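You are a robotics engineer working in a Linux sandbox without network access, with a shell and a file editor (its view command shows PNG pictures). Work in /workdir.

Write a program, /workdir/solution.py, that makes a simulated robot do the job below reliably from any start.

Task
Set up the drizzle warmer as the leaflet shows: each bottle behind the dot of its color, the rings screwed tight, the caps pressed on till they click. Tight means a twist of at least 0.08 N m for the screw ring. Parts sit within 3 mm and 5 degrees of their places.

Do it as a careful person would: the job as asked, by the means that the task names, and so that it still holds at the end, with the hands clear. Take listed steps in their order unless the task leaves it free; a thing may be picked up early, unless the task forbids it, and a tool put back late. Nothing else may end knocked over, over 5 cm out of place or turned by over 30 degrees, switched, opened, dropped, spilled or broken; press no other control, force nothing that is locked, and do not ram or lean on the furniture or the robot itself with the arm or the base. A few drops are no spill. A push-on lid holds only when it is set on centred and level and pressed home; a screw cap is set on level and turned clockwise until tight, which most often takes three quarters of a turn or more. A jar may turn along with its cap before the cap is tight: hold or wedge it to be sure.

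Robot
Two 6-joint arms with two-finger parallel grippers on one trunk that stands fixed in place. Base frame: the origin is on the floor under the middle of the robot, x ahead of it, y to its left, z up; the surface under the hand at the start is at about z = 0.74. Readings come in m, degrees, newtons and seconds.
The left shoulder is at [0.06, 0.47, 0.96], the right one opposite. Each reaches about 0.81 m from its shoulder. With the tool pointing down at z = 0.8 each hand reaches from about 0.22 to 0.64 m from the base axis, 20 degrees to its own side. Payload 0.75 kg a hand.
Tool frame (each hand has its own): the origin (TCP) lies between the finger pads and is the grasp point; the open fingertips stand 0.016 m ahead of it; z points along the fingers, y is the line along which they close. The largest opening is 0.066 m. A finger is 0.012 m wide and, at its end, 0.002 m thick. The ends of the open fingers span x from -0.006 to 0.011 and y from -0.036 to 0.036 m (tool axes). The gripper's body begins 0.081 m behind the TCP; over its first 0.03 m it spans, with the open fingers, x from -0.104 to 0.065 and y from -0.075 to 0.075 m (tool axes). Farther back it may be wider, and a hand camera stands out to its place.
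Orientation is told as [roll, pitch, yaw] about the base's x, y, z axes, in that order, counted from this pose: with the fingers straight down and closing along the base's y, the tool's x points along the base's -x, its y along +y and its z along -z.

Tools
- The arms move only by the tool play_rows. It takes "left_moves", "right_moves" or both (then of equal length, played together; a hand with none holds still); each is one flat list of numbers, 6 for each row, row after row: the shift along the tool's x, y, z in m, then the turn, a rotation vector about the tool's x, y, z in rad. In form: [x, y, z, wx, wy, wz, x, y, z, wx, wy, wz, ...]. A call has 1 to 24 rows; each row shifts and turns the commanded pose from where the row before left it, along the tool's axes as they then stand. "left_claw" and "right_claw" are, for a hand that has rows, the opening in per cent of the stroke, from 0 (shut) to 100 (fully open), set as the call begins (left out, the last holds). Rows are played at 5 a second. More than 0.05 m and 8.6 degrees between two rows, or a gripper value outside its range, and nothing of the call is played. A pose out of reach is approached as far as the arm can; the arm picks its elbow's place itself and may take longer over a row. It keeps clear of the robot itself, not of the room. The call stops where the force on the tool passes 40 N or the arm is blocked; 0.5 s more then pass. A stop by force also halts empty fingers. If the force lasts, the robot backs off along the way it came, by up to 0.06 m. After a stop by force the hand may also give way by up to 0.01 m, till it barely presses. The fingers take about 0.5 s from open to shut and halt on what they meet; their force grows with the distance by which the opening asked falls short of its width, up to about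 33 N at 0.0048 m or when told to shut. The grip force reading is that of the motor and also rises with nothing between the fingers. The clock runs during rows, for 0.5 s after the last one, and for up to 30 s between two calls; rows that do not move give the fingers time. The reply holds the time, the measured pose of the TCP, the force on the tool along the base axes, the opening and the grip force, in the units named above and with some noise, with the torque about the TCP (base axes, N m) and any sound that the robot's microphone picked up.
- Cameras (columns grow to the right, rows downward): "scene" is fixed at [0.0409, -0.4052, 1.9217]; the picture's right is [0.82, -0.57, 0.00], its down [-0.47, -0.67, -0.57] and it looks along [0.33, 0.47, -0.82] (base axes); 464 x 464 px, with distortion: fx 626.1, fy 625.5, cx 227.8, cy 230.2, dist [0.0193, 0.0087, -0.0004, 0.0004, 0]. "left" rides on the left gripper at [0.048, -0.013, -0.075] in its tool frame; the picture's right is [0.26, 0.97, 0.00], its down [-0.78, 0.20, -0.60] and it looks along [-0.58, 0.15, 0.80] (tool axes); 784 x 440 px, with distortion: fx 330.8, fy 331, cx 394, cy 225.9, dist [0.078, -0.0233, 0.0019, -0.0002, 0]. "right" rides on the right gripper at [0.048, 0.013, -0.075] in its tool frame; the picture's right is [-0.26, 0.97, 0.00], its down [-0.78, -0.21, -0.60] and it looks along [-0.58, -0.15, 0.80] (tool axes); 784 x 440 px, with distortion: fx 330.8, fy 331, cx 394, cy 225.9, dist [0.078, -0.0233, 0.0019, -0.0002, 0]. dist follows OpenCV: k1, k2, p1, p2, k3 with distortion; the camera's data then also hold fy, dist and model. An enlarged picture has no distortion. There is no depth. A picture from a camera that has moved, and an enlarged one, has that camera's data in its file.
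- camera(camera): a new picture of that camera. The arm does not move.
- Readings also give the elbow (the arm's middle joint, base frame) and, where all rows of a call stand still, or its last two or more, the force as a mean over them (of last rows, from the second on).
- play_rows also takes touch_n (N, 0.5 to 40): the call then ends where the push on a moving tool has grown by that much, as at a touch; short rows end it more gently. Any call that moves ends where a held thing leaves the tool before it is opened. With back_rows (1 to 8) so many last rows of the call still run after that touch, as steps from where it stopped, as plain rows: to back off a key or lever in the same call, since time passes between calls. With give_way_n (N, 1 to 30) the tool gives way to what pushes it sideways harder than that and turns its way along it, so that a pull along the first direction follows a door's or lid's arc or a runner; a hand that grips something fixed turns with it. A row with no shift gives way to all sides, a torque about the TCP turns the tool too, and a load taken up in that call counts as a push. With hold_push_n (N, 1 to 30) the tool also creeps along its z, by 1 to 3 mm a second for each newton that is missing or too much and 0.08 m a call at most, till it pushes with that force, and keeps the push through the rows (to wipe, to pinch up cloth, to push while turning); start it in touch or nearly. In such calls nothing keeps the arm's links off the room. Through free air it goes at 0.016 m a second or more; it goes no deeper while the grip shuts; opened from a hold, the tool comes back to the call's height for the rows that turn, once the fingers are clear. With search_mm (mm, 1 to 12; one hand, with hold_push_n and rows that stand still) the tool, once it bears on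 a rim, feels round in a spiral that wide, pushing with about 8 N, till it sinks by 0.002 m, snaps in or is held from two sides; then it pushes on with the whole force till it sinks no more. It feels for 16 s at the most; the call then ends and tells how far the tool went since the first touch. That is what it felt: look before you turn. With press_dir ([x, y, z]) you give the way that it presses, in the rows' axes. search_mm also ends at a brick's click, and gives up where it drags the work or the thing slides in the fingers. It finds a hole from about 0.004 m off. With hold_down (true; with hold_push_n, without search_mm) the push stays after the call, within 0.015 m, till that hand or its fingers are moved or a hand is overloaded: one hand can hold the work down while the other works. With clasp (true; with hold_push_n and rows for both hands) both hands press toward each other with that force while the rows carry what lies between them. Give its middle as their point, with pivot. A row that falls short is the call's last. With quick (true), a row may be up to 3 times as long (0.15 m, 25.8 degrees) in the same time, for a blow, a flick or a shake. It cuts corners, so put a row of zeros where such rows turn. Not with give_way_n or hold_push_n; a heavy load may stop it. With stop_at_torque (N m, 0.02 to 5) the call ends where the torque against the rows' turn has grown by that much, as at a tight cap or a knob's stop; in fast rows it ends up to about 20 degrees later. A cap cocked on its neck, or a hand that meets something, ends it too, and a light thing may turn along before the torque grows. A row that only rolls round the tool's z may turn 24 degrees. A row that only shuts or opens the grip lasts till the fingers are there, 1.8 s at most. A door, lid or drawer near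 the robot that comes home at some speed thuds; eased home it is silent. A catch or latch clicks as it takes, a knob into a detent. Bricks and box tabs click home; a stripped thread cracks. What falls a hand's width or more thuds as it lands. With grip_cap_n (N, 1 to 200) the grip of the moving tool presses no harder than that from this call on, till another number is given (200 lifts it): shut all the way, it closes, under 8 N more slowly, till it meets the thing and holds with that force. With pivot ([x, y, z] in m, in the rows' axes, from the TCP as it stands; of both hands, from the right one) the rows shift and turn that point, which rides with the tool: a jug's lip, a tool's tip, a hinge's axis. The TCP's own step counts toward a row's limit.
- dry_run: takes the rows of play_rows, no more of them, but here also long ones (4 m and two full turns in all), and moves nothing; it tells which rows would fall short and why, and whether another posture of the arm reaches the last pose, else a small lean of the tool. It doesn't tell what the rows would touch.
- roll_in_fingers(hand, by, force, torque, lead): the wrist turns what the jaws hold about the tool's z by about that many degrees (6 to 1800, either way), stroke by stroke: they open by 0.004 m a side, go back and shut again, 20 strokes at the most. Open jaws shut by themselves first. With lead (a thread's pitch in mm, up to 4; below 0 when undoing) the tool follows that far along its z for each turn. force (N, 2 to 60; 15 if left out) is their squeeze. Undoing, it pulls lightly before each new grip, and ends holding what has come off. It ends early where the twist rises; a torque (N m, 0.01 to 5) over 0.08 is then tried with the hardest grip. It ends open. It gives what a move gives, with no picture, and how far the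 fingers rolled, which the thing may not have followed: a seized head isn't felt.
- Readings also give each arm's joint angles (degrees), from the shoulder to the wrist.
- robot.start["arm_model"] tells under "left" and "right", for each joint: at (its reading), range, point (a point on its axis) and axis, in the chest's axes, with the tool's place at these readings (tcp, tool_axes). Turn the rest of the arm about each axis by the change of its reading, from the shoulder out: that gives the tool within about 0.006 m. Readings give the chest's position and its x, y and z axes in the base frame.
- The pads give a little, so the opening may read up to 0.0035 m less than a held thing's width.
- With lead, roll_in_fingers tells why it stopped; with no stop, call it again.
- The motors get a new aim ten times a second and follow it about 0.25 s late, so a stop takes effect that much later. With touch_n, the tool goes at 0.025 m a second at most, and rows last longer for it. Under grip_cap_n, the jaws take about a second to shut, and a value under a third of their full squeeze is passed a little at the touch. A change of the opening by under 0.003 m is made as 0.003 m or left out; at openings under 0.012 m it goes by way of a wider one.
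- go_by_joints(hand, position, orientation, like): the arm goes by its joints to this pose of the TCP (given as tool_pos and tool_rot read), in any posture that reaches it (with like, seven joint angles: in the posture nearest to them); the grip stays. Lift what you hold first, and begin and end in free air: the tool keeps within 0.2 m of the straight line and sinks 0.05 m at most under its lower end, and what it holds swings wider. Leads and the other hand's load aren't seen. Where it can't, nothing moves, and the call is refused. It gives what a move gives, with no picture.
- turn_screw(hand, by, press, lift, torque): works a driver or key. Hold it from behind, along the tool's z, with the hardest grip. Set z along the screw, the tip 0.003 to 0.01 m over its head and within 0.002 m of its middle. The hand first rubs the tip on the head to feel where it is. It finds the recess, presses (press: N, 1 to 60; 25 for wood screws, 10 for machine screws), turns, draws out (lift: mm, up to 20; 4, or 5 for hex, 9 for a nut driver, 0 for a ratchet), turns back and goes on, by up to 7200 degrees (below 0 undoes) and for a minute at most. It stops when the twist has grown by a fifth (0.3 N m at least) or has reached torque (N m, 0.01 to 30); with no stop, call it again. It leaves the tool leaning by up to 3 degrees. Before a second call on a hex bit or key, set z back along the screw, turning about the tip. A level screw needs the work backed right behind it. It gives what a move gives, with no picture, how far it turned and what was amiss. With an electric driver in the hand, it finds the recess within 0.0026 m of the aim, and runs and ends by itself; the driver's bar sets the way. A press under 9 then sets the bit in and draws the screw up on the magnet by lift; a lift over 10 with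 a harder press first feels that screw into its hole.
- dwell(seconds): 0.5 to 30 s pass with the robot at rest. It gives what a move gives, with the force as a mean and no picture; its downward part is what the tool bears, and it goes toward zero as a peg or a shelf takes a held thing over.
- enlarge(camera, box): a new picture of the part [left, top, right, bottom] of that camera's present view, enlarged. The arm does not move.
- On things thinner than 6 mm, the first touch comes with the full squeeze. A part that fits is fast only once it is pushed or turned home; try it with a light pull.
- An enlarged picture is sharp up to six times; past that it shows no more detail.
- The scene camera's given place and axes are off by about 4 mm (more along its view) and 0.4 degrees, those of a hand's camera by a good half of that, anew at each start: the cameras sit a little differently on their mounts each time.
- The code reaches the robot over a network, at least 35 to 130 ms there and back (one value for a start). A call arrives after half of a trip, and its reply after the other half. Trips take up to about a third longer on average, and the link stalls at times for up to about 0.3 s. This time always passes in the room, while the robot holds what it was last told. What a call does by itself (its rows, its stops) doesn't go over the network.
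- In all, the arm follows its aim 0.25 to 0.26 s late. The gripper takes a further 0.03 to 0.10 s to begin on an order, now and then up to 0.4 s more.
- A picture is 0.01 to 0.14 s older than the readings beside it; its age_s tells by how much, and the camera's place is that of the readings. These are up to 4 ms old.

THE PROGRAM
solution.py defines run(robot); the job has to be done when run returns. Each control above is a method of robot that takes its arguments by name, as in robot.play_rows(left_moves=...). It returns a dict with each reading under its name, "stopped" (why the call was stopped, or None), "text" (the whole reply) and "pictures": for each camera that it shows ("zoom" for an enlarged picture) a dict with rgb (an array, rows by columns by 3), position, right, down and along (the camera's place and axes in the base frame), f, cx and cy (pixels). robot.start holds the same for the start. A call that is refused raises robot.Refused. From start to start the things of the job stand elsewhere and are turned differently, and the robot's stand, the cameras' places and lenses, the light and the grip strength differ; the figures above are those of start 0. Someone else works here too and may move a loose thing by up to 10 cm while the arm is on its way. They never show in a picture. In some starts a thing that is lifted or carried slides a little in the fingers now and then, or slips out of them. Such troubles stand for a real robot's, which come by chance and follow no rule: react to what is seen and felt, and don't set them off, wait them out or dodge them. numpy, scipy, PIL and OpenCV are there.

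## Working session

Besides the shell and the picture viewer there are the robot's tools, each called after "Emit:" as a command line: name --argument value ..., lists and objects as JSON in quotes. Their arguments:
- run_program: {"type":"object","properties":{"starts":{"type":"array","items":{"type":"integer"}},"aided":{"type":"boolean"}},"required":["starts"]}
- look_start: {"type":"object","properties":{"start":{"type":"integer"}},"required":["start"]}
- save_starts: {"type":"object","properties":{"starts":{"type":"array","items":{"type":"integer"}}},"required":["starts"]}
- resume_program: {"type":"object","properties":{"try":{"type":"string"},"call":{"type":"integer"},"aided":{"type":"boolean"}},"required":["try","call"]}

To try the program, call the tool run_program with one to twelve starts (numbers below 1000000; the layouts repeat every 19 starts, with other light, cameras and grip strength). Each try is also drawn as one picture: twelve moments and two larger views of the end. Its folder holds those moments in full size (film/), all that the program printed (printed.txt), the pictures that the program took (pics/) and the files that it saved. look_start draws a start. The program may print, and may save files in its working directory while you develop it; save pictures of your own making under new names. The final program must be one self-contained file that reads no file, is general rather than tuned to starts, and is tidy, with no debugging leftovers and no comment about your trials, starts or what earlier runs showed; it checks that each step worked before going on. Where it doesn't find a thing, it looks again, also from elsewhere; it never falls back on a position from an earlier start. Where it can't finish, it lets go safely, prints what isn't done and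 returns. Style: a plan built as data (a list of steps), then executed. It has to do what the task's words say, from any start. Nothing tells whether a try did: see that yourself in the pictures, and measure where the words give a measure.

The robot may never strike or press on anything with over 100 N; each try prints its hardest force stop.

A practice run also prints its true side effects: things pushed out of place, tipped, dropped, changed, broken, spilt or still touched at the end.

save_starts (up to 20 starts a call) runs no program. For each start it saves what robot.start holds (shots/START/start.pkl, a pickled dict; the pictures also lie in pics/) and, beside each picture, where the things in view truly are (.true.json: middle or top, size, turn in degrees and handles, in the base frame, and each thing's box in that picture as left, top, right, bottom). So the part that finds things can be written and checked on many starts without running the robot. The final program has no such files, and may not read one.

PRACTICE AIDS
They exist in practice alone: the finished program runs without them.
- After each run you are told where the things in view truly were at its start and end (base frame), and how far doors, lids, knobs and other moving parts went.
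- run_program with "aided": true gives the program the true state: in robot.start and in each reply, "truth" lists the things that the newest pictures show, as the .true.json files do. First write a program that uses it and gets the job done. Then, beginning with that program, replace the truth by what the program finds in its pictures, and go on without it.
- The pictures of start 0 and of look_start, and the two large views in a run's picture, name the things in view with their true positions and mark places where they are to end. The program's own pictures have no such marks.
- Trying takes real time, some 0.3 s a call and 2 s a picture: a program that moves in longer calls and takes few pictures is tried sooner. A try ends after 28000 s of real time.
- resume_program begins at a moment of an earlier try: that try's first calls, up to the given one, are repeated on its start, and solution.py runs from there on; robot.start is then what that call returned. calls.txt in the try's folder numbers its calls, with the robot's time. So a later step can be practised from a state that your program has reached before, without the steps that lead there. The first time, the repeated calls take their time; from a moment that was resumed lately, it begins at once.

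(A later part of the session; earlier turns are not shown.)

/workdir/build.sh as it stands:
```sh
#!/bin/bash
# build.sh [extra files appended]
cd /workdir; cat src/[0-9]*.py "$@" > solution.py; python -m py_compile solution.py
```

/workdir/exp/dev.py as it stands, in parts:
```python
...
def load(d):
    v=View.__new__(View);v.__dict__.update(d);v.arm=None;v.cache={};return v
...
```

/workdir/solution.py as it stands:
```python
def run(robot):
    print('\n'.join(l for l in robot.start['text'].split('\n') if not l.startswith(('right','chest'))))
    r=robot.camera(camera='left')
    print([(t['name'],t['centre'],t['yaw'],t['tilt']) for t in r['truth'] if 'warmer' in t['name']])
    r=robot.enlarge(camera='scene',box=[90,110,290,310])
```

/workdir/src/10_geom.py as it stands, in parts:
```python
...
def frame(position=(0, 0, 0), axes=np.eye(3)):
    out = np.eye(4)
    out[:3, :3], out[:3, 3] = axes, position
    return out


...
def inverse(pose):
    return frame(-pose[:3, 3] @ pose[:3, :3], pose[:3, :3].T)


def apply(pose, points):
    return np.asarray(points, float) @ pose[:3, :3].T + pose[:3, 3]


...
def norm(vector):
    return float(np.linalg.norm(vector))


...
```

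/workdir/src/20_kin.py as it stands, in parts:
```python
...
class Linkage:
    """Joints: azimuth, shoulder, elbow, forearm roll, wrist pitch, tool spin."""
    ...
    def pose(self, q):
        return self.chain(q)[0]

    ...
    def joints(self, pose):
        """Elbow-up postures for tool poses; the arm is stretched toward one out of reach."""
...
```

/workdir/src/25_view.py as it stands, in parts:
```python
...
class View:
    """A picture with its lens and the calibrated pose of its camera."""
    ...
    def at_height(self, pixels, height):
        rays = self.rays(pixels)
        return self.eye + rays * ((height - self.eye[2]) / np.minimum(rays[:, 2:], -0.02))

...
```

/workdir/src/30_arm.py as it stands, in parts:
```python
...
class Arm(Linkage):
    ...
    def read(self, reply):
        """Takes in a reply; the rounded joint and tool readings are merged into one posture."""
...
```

View /workdir/tmp/m1.png

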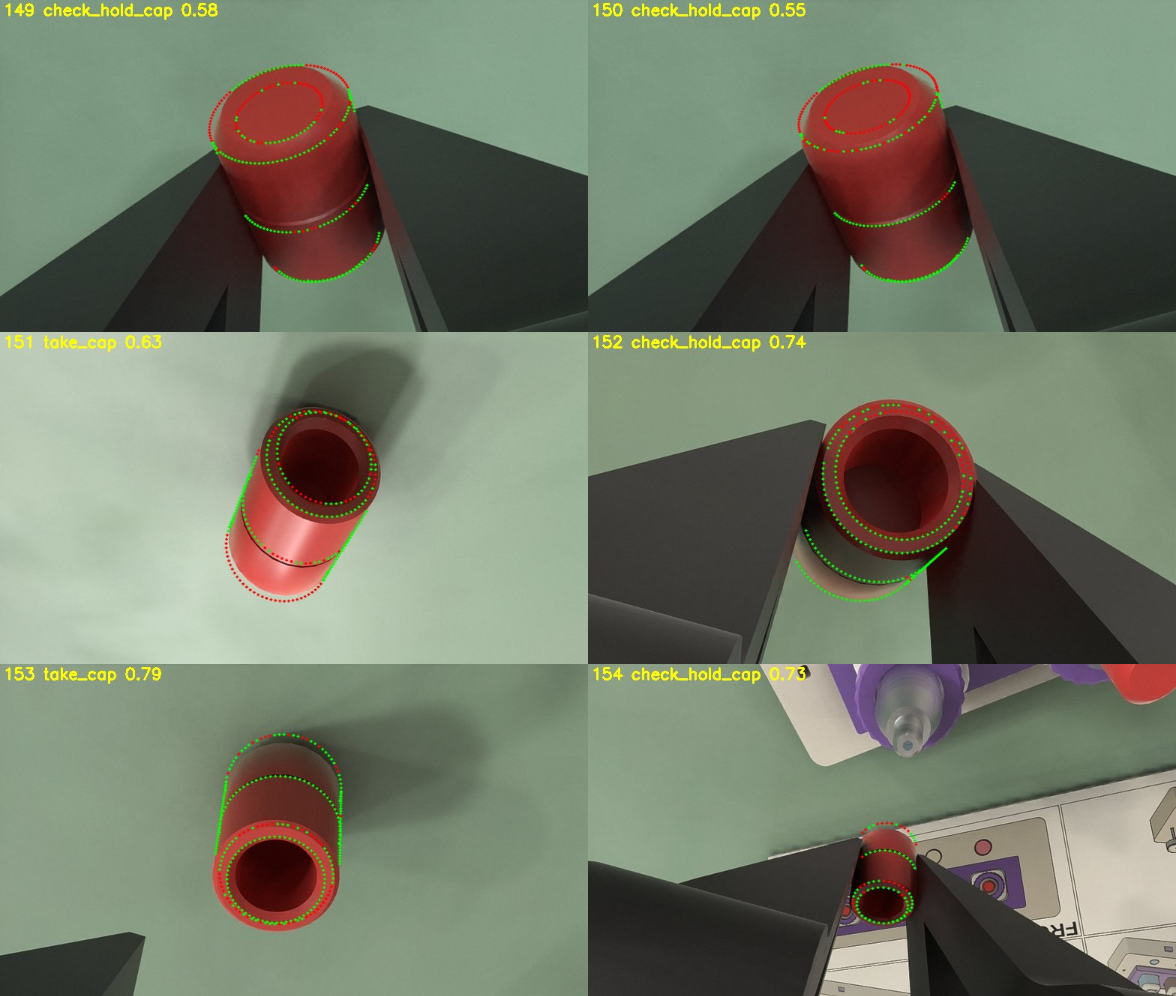

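```bash
cd /workdir && sed -n 204,208p runs/040_start7/printed.txt | cut -c1-1500; grep -n "TRUE" runs/040_start7/printed.txt | tail -22; sed -n 905,935p runs/040_start7/calls.txt | tr '\n' ';'
```

```text
    f89 sight_top spout sup 0.66 sh 0.68 d [ 0.9 -2.3  0.1] [ 0.0  0.0  0.0]
    settle left [-0.9  1.0 -2.5]
 2:0.03  14s:0.04 [ 1.6  0.5  3.0] 14s:0.03 [ 1.4  0.0  2.5] 14s:0.02 [ 1.0 -0.7  2.0] 14s:0.01  3s:0.02  60:0.00  14s:0.08  14s:0.07  14s:0.05  14s:0.03  3s:0.02  60:0.02 [ 0.6 -0.2 -2.5] 14s:0.04 [ 0.2  0.8 -2.0] 14s:0.02 [ 0.2  1.0 -2.8] 14s:0.06 [ 0.5  2.1 -2.3] 14s:0.02 [ 0.7  1.2 -2.8] 3s:0.03 [-0.5  1.0 -2.2] 60:0.01 [-1.4  1.3 -4.9] 14s:0.01  14s:0.05  14s:0.09     ! 924 left stopped in row 24 (left hand): the held thing left the tool; the commanded pose is now the
 14s:0.00 [-7.1 -6.3 -3.5]STOP 57:0.00 [-7.1 -5.3 -3.5] 14s:0.06 [-0.4 -2.4  4.2]STOP 3:0.06  turned 1165
    f90 look_over bottle sup 0.64 sh 0.41 d [-2.2 -0.2 -0.1] [-0.1 -0.1  0.9]
167:      TRUE pink candy bottle [0.559, 0.312, 0.815] -92.0 0
168:      TRUE piping nozzle [0.558, 0.312, 0.878] 114.0 0
169:      TRUE screw ring [0.559, 0.312, 0.86] -106.0 0
189:      TRUE piping nozzle [0.557, 0.256, 0.878] -62.0 0
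190:      TRUE white candy bottle [0.557, 0.257, 0.815] -93.0 0
191:      TRUE screw ring [0.557, 0.257, 0.86] -43.0 0
215:      TRUE chocolate bottle [0.551, 0.2, 0.815] 88.0 0
216:      TRUE piping nozzle [0.551, 0.2, 0.878] 30.0 0
217:      TRUE screw ring [0.551, 0.2, 0.86] -47.0 0
241:      TRUE piping nozzle [0.55, 0.145, 0.878] 180.0 0
242:      TRUE blue candy bottle [0.55, 0.145, 0.815] -90.0 0
265:      TRUE pink candy bottle [0.559, 0.312, 0.815] -93.0 0
266:      TRUE piping nozzle [0.559, 0.312, 0.878] 113.0 0
267:      TRUE screw ring [0.559, 0.312, 0.86] -107.0 0
268:      TRUE tip cap [0.559, 0.312, 0.896] -38.0 0
295:      TRUE piping nozzle [0.555, 0.256, 0.878] -62.0 0
296:      TRUE white candy bottle [0.555, 0.256, 0.815] -93.0 0
297:      TRUE screw ring [0.555, 0.256, 0.86] -43.0 0
298:      TRUE tip cap [0.555, 0.256, 0.896] -77.0 0
324:      TRUE chocolate bottle [0.553, 0.2, 0.815] 87.0 0
325:      TRUE piping nozzle [0.552, 0.2, 0.878] 29.0 0
326:      TRUE screw ring [0.553, 0.2, 0.86] -48.0 0
905 1103.2 s play_rows;906 1104.5 s play_rows;907 1107.7 s play_rows;908 1108.9 s play_rows;909 1111.4 s play_rows;910 1112.2 s play_rows;911 1114.2 s play_rows;912 1115.9 s play_rows;913 1117.8 s play_rows;914 1119.5 s play_rows;915 1121.1 s play_rows;916 1122.4 s play_rows;917 1125.6 s play_rows;918 1126.8 s play_rows;919 1129.5 s play_rows;920 1130.3 s play_rows;921 1136.0 s play_rows;922 1141.4 s play_rows;923 1146.8 s play_rows;924 1155.5 s play_rows;925 1156.4 s go_by_joints;926 1157.6 s play_rows;927 1160.9 s play_rows;928 1162.1 s play_rows;929 1164.7 s play_rows;930 1165.6 s play_rows;931 1167.3 s play_rows;932 1168.1 s go_by_joints;933 1169.2 s play_rows;934 1171.8 s play_rows;935 1173.1 s play_rows;
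```

```bash
cd /workdir && sed -n 80,104p runs/040_start12/calls.txt | tr '\n' ';'; ls runs/040_start12/pics | grep png | sed -n 22,34p; python - <<'E'
import cv2,numpy as np,glob,json
fs=sorted(glob.glob('runs/040_start12/pics/*.png'))[24:30]
ims=[]
for f in fs:
    j=json.load(open(f[:-4]+'.json'));print(f,j.get('position'),j.get('along'))
    ims.append(cv2.resize(cv2.imread(f),(588,330)))
cv2.imwrite('tmp/m1.png',np.vstack([np.hstack(ims[:2]),np.hstack(ims[2:4]),np.hstack(ims[4:6])]))
E
```

```text
80 103.7 s go_by_joints;81 104.6 s play_rows;82 106.0 s play_rows;83 109.3 s go_by_joints;84 110.8 s play_rows;85 110.9 s enlarge;86 112.7 s go_by_joints;87 112.8 s enlarge;88 114.5 s go_by_joints;89 114.6 s enlarge;90 116.5 s go_by_joints;91 116.5 s enlarge;92 121.1 s go_by_joints;93 121.2 s enlarge;94 122.6 s go_by_joints;95 122.6 s enlarge;96 124.6 s go_by_joints;97 124.6 s enlarge;98 126.3 s go_by_joints;99 126.4 s enlarge;100 127.9 s go_by_joints;101 128.0 s enlarge;102 131.2 s play_rows;103 133.4 s go_by_joints;104 134.2 s play_rows;052_right.png
054_right.png
056_right.png
058_right.png
064_left.png
077_left.png
099_zoom.png
101_zoom.png
103_zoom.png
106_zoom.png
108_zoom.png
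110_zoom.png
113_zoom.png
runs/040_start12/pics/058_right.png [0.4197, -0.0557, 1.142] [0.278, -0.1292, -0.9518]
runs/040_start12/pics/064_left.png [0.3693, 0.2725, 0.904] [0.163, -0.5865, -0.7934]
runs/040_start12/pics/077_left.png [0.4616, 0.2215, 0.9457] [0.1933, -0.5778, -0.793]
runs/040_start12/pics/099_zoom.png [0.5891, 0.126, 1.0143] [-0.2358, 0.1961, -0.9518]
runs/040_start12/pics/101_zoom.png [0.4616, 0.1036, 1.0106] [0.2237, 0.2608, -0.9391]
runs/040_start12/pics/103_zoom.png [0.4278, 0.2112, 1.0136] [0.3316, -0.1424, -0.9326]
```

View /workdir/tmp/m1.png

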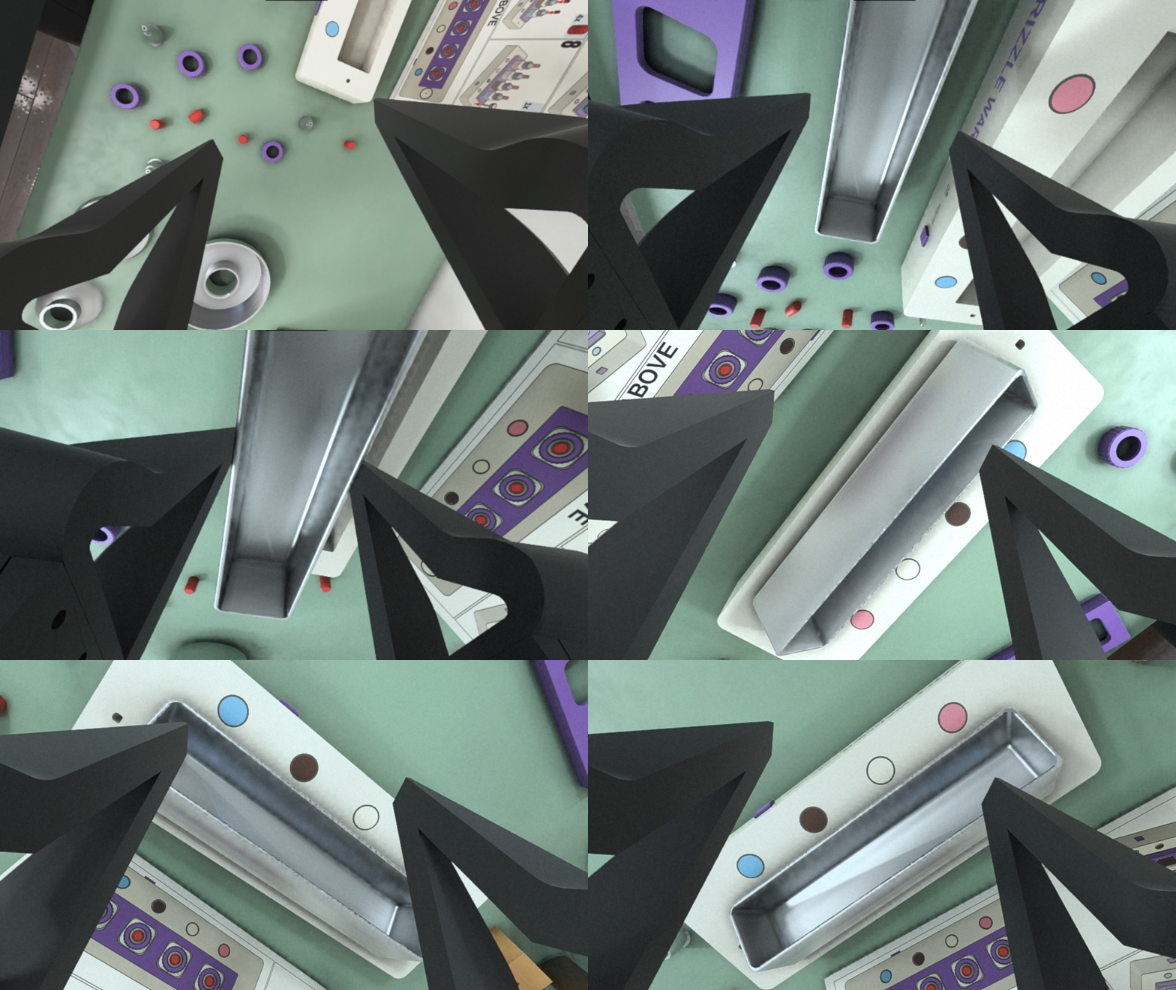

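Emit:
resume_program --try "040_start12" --call 82 --aided true

```text
start 12: the program ran to its end; ended at 106 s after 2 calls; force stops 0; side effects: none; picture: runs/043_start12/film.png
truly, at the start (base frame, m): drizzle warmer middle [0.506, 0.176, 0.765], turned -85.0 degrees; warmer liner middle [0.384, 0.228, 0.763], turned -88.0 degrees; warmer cover middle [0.274, 0.233, 0.746], turned -101.0 degrees; pink candy bottle middle [0.405, 0.393, 0.795], turned -97.0 degrees; piping nozzle middle [0.273, -0.017, 0.756], turned 143.0 degrees; white candy bottle middle [0.331, 0.41, 0.795], turned -64.0 degrees; piping nozzle middle [0.331, -0.187, 0.756], turned 177.0 degrees; chocolate bottle middle [0.45, 0.503, 0.795], turned -112.0 degrees; piping nozzle middle [0.386, -0.177, 0.756], turned -88.0 degrees; blue candy bottle middle [0.389, 0.484, 0.795], turned 82.0 degrees; piping nozzle middle [0.512, -0.032, 0.756], turned 88.0 degrees; candy thermometer middle [0.564, 0.515, 0.749], turned 83.0 degrees; screw ring middle [0.269, -0.106, 0.747], turned -97.0 degrees; tip cap middle [0.315, -0.125, 0.749], turned -59.0 degrees; screw ring middle [0.395, 0.017, 0.747], turned -61.0 degrees; tip cap middle [0.357, -0.092, 0.747], turned 63.0 degrees
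truly, at the end (base frame, m): drizzle warmer middle [0.506, 0.177, 0.765], turned -85.0 degrees; warmer liner middle [0.52, 0.178, 0.798], turned -85.0 degrees; warmer cover middle [0.274, 0.233, 0.746], turned -101.0 degrees; pink candy bottle middle [0.405, 0.393, 0.795], turned -97.0 degrees; piping nozzle middle [0.273, -0.017, 0.756], turned 143.0 degrees; white candy bottle middle [0.331, 0.41, 0.795], turned -64.0 degrees; piping nozzle middle [0.331, -0.187, 0.756], turned 177.0 degrees; chocolate bottle middle [0.45, 0.503, 0.795], turned -112.0 degrees; piping nozzle middle [0.386, -0.177, 0.756], turned -88.0 degrees; blue candy bottle middle [0.389, 0.484, 0.795], turned 82.0 degrees; piping nozzle middle [0.512, -0.032, 0.756], turned 88.0 degrees; candy thermometer middle [0.564, 0.515, 0.749], turned 83.0 degrees; screw ring middle [0.269, -0.106, 0.747], turned -97.0 degrees; tip cap middle [0.315, -0.125, 0.749], turned -59.0 degrees; screw ring middle [0.395, 0.017, 0.747], turned -61.0 degrees; tip cap middle [0.357, -0.092, 0.747], turned 63.0 degrees
clock: 106.0
left_tool_pos: [0.5099, 0.1717, 0.8873]
left_tool_rot: [9.1, -0.5, -87.8]
left_wrist_force: [1.2, -1.7, -7.7]
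left_wrist_torque: [-0.25, -0.21, 0.02]
left_width: 0.0118
left_grasp_force: 0.1
left_joint angles: [35.5, 36.1, 0.0, 69.9, -5.6, 66.5, -50.5]
left_elbow: [0.2428, 0.34, 1.167]
left joints allow a turn about the tool's z of: [120.0, -220.0]
[('drizzle warmer', [0.506, 0.177, 0.765], -85.0, 0), ('warmer liner', [0.52, 0.178, 0.798], -85.0, 41), ('warmer cover', [0.274, 0.233, 0.746], -101.0, 0)]
```

```bash
cd /workdir && ./build.sh && python - <<'E'
exec(open('solution.py').read())
import json
np.set_printoptions(precision=3,suppress=True,linewidth=200)
L=Linkage([.06,.47,.96])
q0=np.array([-35.5,36.1,69.9,5.6,66.5,50.5])*DEG
S=__import__('pickle').load(open('runs/040_start12/state_82.pkl','rb'));mount=S['arms'][0]['mount']
qs=[q0]
for n in ('099','101','103','106'):
    j=json.load(open(f'runs/040_start12/pics/{n}_zoom.json'));cam=frame(j['position'],np.array([j[k] for k in('right','down','along')]).T)
    qs.append(L.joints(cam@inverse(mount)))
for a,b in zip(qs,qs[1:]):
    print(b/DEG,np.array([apply(L.pose(q),FINGERTIP)[2] for q in np.linspace(a,b,9)]))
print([ (t['kind'],t['pose'][:3,3]) for t in S['things'][:3]])
A=type('A',(),{})
import json
for n in ('099','101','103','106','108','110','113'):
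    j=json.load(open(f'runs/040_start12/pics/{n}_zoom.json'));j['rgb']=cv2.imread(f'runs/040_start12/pics/{n}_zoom.png')[...,::-1];v=View(j)
    hsv=cv2.cvtColor(v.rgb,cv2.COLOR_RGB2HSV);m=(abs(hsv[...,0].astype(int)-102)<6)&(hsv[...,1]>90)&(hsv[...,2]>150)
    k,lab,st,c=cv2.connectedComponentsWithStats(m.astype(np.uint8))
    if k>1: print(n,v.at_height(c[1+st[1:,4].argmax()][None],.79))
E
```

```text
[ -30.08    43.423   50.606   -9.158   68.941 -145.043] [0.871 0.875 0.879 0.884 0.889 0.894 0.901 0.907 0.913]
[-33.924  47.874  42.404 -15.661  96.22  -62.35 ] [0.913 0.911 0.909 0.907 0.907 0.907 0.907 0.908 0.91 ]
[-35.621  38.715  58.385   3.197  98.891  12.141] [0.91  0.909 0.908 0.908 0.908 0.909 0.91  0.912 0.914]
[-32.366  32.78   68.959  18.392  73.017 101.372] [0.914 0.911 0.91  0.909 0.909 0.91  0.911 0.913 0.915]
[('warmer', array([0.517, 0.18 , 0.74 ])), ('cover', array([0.271, 0.234, 0.74 ])), ('liner', array([0.516, 0.182, 0.787]))]
099 [[0.489 0.09  0.79 ]]
101 [[0.483 0.086 0.79 ]]
103 [[0.477 0.087 0.79 ]]
106 [[0.477 0.096 0.79 ]]
108 [[0.487 0.092 0.79 ]]
110 [[0.482 0.085 0.79 ]]
113 [[0.477 0.085 0.79 ]]
```

```bash
cd /workdir && python - <<'E'
exec(open('solution.py').read())
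import json,glob
np.set_printoptions(precision=3,suppress=True,linewidth=200)
out=[]
for f in sorted(glob.glob('runs/040_start12/pics/*.png'))[26:]:
    j=json.load(open(f[:-4]+'.json'));j['rgb']=cv2.imread(f)[...,::-1];v=View(j)
    hsv=cv2.cvtColor(v.rgb,cv2.COLOR_RGB2HSV);m=(abs(hsv[...,0].astype(int)-102)<6)&(hsv[...,1]>90)&(hsv[...,2]>150)
    k,lab,st,c=cv2.connectedComponentsWithStats(m.astype(np.uint8))
    if k>1:
        P=v.at_height(c[1:],.79);ok=(st[1:,4]>60)&(np.linalg.norm(P[:,:2]-[.475,.1],axis=1)<.04)
        if ok.any(): out.append('%s:%d,%d'%(f.split('/')[-1][:5],*(P[ok][0,:2]*1000)))
print(' '.join(out))
E
```

```text
099_z:488,90 101_z:483,85 103_z:477,87 106_z:477,95 108_z:487,91 110_z:482,84 113_z:477,84 115_z:473,95 123_l:476,76 125_l:475,76 132_l:478,85 134_l:492,85 145_l:476,107 147_l:486,97 150_l:482,90 169_r:487,93 171_r:488,95 174_r:484,88 177_z:488,90 180_z:483,85 182_z:477,87 184_z:477,95 186_z:487,91 189_z:482,84 191_z:477,84 193_z:473,94 201_l:476,76 203_l:476,76 209_l:478,85 212_l:491,85 222_l:476,107 224_l:487,96 227_l:482,91 246_r:487,94 248_r:488,95 250_r:484,87 254_z:488,90 256_z:483,85 258_z:476,87 260_z:476,95 262_z:487,90 264_z:482,84 267_z:477,84 269_z:473,94 278_z:470,125 286_l:460,105 288_l:459,107 290_l:469,103 294_l:462,115 296_l:476,115 307_l:460,136 309_l:471,126 311_l:467,121 332_r:470,125 334_r:469,114 340_z:467,115 342_z:461,117 344_z:462,125 348_z:466,114 350_z:461,115 352_z:458,125 360_l:460,106 362_l:460,107 364_l:469,104 368_l:462,115 370_l:476,115 381_l:461,136 383_l:471,126 385_l:467,121 406_r:470,124 408_r:469,114 413_z:467,115 415_z:461,117 417_z:462,125 422_z:467,113 424_z:461,115 426_z:458,125 433_l:460,105 435_l:459,106 437_l:468,104 441_l:462,115 443_l:476,115 454_l:461,136 456_l:471,126 458_l:467,120 479_r:471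,125 481_r:469,115
```

```bash
cd /workdir && python - <<'E'
exec(open('solution.py').read())
import json,glob
np.set_printoptions(precision=3,suppress=True,linewidth=200)
L=Linkage([.06,.47,.96])
S=__import__('pickle').load(open('runs/040_start12/state_82.pkl','rb'));mount=S['arms'][0]['mount']
fs=[f for f in sorted(glob.glob('runs/040_start12/pics/*.png')) if '266'<f.split('/')[-1]<'281'];qs=[];ims=[]
for f in fs:
    j=json.load(open(f[:-4]+'.json'));cam=frame(j['position'],np.array([j[k] for k in('right','down','along')]).T)
    qs.append(L.joints(cam@inverse(mount)));print(f[-14:],qs[-1]/DEG,apply(L.pose(qs[-1]),FINGERTIP));ims.append(cv2.resize(cv2.imread(f),(490,275)))
for a,b in zip(qs,qs[1:]): print(np.array([apply(L.pose(q),FINGERTIP)[2] for q in np.linspace(a,b,9)]))
ims+= [ims[0]*0]*6
cv2.imwrite('tmp/m1.png',np.vstack([np.hstack(ims[:3]),np.hstack(ims[3:6])]))
E
sed -n 238,256p runs/040_start12/calls.txt | tr '\n' ';'
```

```text
s/267_zoom.png [-36.923  23.277  91.014   0.33   66.83   -4.149] [0.411 0.207 0.873]
s/269_zoom.png [-18.615  18.758 106.165 -12.635  47.424  67.516] [0.455 0.304 0.841]
s/271_zoom.png [-13.562  41.965  66.007 -11.58   74.383 112.424] [0.561 0.31  0.838]
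s/274_zoom.png [-48.888  56.367  45.933  27.48   72.413 -82.863] [0.523 0.078 0.818]
s/276_zoom.png [-37.056  36.477  71.712   8.758  60.873 -38.104] [0.514 0.16  0.861]
s/278_zoom.png [-25.483  45.399  49.194   1.481  86.511  22.083] [0.556 0.241 0.888]
s/280_zoom.png [-10.383  28.906  96.515 -32.875  38.639  74.824] [0.55  0.309 0.828]
[0.873 0.868 0.863 0.859 0.855 0.851 0.848 0.844 0.841]
[0.841 0.842 0.842 0.843 0.842 0.842 0.841 0.839 0.838]
[0.838 0.831 0.826 0.822 0.819 0.817 0.816 0.816 0.818]
[0.818 0.823 0.828 0.834 0.839 0.844 0.85  0.856 0.861]
[0.861 0.864 0.867 0.87  0.873 0.877 0.881 0.884 0.888]
[0.888 0.877 0.868 0.859 0.852 0.845 0.839 0.834 0.828]
238 269.1 s go_by_joints;239 269.2 s enlarge;240 270.8 s go_by_joints;241 270.8 s enlarge;242 274.9 s go_by_joints;243 276.1 s play_rows;244 276.1 s enlarge;245 277.5 s go_by_joints;246 277.5 s enlarge;247 279.1 s go_by_joints;248 279.1 s enlarge;249 280.9 s go_by_joints;250 280.9 s enlarge;251 284.0 s play_rows;252 285.6 s go_by_joints;253 286.4 s play_rows;254 288.5 s go_by_joints;255 288.5 s camera;256 289.9 s go_by_joints;
```

View /workdir/tmp/m1.png

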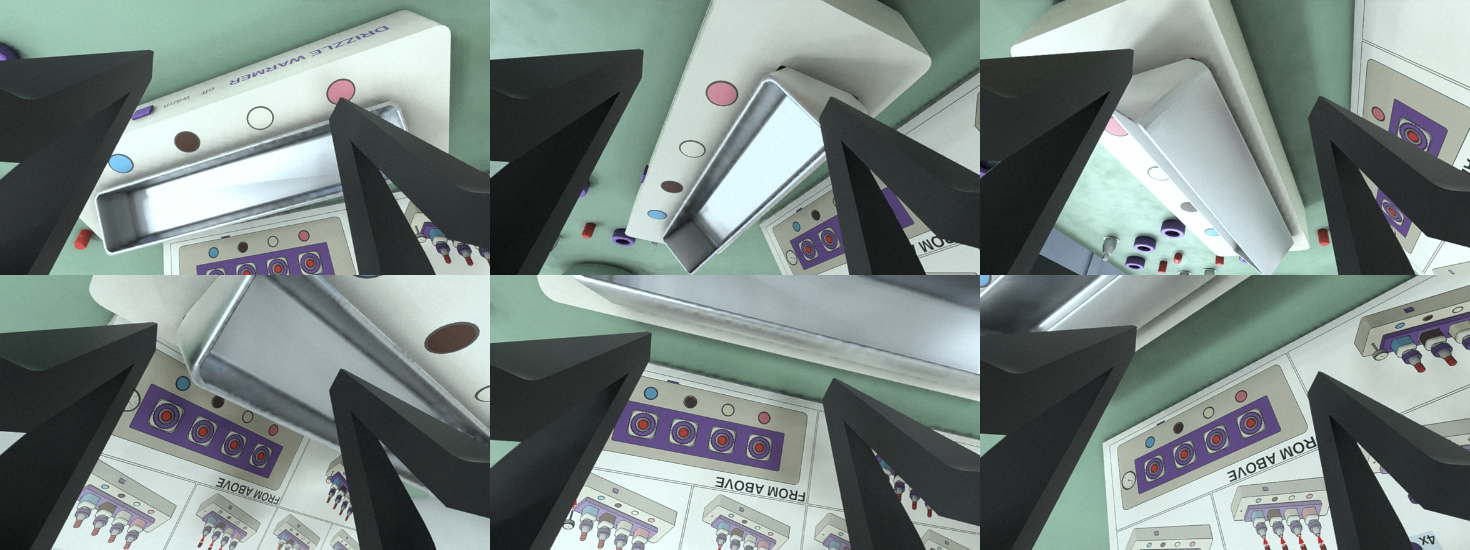

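```bash
cd /workdir && wc -l src/*.py && cat build.sh && cat src/00_head.py src/10_geom.py src/20_kin.py
```

```text
    26 src/00_head.py
    84 src/10_geom.py
    75 src/20_kin.py
    95 src/25_view.py
   252 src/26_shape.py
   146 src/27_parts.py
   281 src/30_arm.py
   162 src/40_calib.py
   115 src/45_map.py
   139 src/46_find.py
    84 src/50_terrain.py
    91 src/55_route.py
   309 src/60_world.py
   144 src/65_handling.py
   491 src/70_job.py
    55 src/90_run.py
  2549 total
#!/bin/bash
# build.sh [extra files appended]
cd /workdir; cat src/[0-9]*.py "$@" > solution.py; python -m py_compile solution.py
"""Sets up the drizzle warmer as its leaflet shows.

The arms first calibrate themselves from their own pictures. The plan (see PLAN) is then
worked off step by step; every step looks, acts and checks its result.
Lengths are in metres and angles in radians unless a name or a docstring says otherwise.
"""
import collections
import contextlib
import itertools

import cv2
import numpy as np
from scipy import ndimage, sparse
from scipy.spatial import ConvexHull
from scipy.spatial.transform import Rotation

MM = 0.001
DEG = np.pi / 180
X, Y, Z = np.eye(3)
TABLE = 0.74


class Setback(Exception):
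    """An attempt did not work out; the step may be tried again."""


# ---------------------------------------------------------------------------------------------
# Frames
# ---------------------------------------------------------------------------------------------

def turn(vector):
    """Rotation matrix of a rotation vector."""
    return cv2.Rodrigues(np.asarray(vector, float))[0]


def rotvec(matrix):
    return Rotation.from_matrix(matrix).as_rotvec()


def frame(position=(0, 0, 0), axes=np.eye(3)):
    out = np.eye(4)
    out[:3, :3], out[:3, 3] = axes, position
    return out


def flat(x, y, z, yaw=0.0):
    return frame((x, y, z), turn(Z * yaw))


def inverse(pose):
    return frame(-pose[:3, 3] @ pose[:3, :3], pose[:3, :3].T)


def apply(pose, points):
    return np.asarray(points, float) @ pose[:3, :3].T + pose[:3, 3]


def shifted(pose, step):
    return frame(pose[:3, 3] + step, pose[:3, :3])


def nudged(pose, twist):
    """The pose shifted by twist[:3] and turned about its own origin by twist[3:]."""
    return frame(pose[:3, 3] + twist[:3], turn(twist[3:]) @ pose[:3, :3])


def difference(pose, other):
    """The twist that nudges `other` onto `pose`."""
    return np.r_[pose[:3, 3] - other[:3, 3], rotvec(pose[:3, :3] @ other[:3, :3].T)]


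def swung(pose, point, vector):
    """The pose turned by a rotation vector about a point."""
    spin = turn(vector)
    return frame(point + spin @ (pose[:3, 3] - point), spin @ pose[:3, :3])


def norm(vector):
    return float(np.linalg.norm(vector))


def unit(vectors):
    return vectors / np.maximum(np.linalg.norm(vectors, axis=-1, keepdims=True), 1e-12)


def wrap(angle, period=2 * np.pi):
    return (angle + period / 2) % period - period / 2


def heading(vector):
    return np.arctan2(vector[1], vector[0])


def yaw_of(pose):
    return heading(pose[:3, 0])


def lean_of(pose):
    """Angle between the pose's z axis and the vertical."""
    return np.arccos(np.clip(pose[2, 2], -1, 1))


DOWN = np.diag([-1.0, 1.0, -1.0])


def hand_pose(position, yaw, tilt=0.0):
    """Tool pose that faces `yaw` and points `tilt` forward of straight down."""
    return frame(position, turn(Z * yaw) @ turn(-Y * tilt) @ DOWN)


# ---------------------------------------------------------------------------------------------
# Arm kinematics
# ---------------------------------------------------------------------------------------------

UPPER_ARM = np.array([0.05955, 0.0, 0.3])
FOREARM = 0.3
HAND = 0.1997
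FULL_SPAN = 0.6
JOINT_LOW = np.array([-170, -95, 28, -165, 8, -170]) * DEG
JOINT_HIGH = np.array([170, 69, 170, 165, 122, 170]) * DEG
LUMPED_MASSES = (1.0, 0.8, 0.9)


class Linkage:
    """Joints: azimuth, shoulder, elbow, forearm roll, wrist pitch, tool spin."""

    def __init__(self, shoulder):
        self.shoulder = np.asarray(shoulder, float)

    def chain(self, q):
        """Tool pose, and the axis and a point of every joint."""
        base = turn(Z * q[0])
        elbow = self.shoulder + base @ turn(Y * q[1]) @ UPPER_ARM
        forearm = base @ turn(Y * (q[1] + q[2]))
        wrist = elbow + forearm[:, 2] * FOREARM
        rolled = forearm @ turn(Z * q[3])
        tool = rolled @ turn(Y * q[4]) @ turn(Z * q[5])
        axes = np.array([Z, base[:, 1], base[:, 1], forearm[:, 2], rolled[:, 1], tool[:, 2]])
        points = np.array([self.shoulder, self.shoulder, elbow, wrist, wrist, wrist])
        return frame(wrist + tool[:, 2] * HAND, tool), axes, points

    def pose(self, q):
        return self.chain(q)[0]

    def jacobian(self, q):
        tool, axes, points = self.chain(q)
        return np.vstack([np.cross(axes, tool[:3, 3] - points).T, axes.T])

    def gravity(self, q):
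        """Rough torque of the arm's own weight on every joint."""
        tool, axes, points = self.chain(q)
        places = (points[2], points[3], points[3] + tool[:3, 2] * HAND / 2)
        torque = np.zeros(6)
        for mass, place, joints in zip(LUMPED_MASSES, places, (2, 3, 6)):
            torque[:joints] -= 9.8 * mass * np.cross(axes, place - points)[:joints, 2]
        return torque

    def wrist(self, pose):
        return pose[..., :3, 3] - HAND * pose[..., :3, 2]

    def elbow(self, q):
        return self.shoulder + Rotation.from_euler("ZY", q[..., :2]).apply(UPPER_ARM)

    def joints(self, pose):
        """Elbow-up postures for tool poses; the arm is stretched toward one out of reach."""
        x, y, z = (self.wrist(pose) - self.shoulder).T
        upper, bend = norm(UPPER_ARM), np.arctan2(UPPER_ARM[0], UPPER_ARM[2])
        span = np.clip(np.sqrt(x * x + y * y + z * z), 0.02, upper + FOREARM - 1e-6)
        azimuth = np.arctan2(y, x)
        shoulder = (np.arctan2(np.hypot(x, y), z) - bend
                    - np.arccos((upper ** 2 + span ** 2 - FOREARM ** 2) / (2 * upper * span)))
        elbow = np.arccos((span ** 2 - upper ** 2 - FOREARM ** 2) / (2 * upper * FOREARM)) + bend
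        forearm = Rotation.from_euler("ZY", np.stack([azimuth, shoulder + elbow], -1))
        wrist = forearm.inv().as_matrix() @ pose[..., :3, :3]
        return np.stack([azimuth, shoulder, elbow, np.arctan2(wrist[..., 1, 2], wrist[..., 0, 2]),
                         np.arccos(np.clip(wrist[..., 2, 2], -1, 1)),
                         np.arctan2(wrist[..., 2, 1], -wrist[..., 2, 0])], -1)

    def within_reach(self, pose):
        """The pose, drawn in toward the shoulder if it is too far out."""
        reach = self.wrist(pose) - self.shoulder
        excess = norm(reach[:2]) - np.sqrt(max(FULL_SPAN ** 2 - reach[2] ** 2, 0))
        return shifted(pose, -unit(reach * [1, 1, 0]) * max(excess, 0))
```

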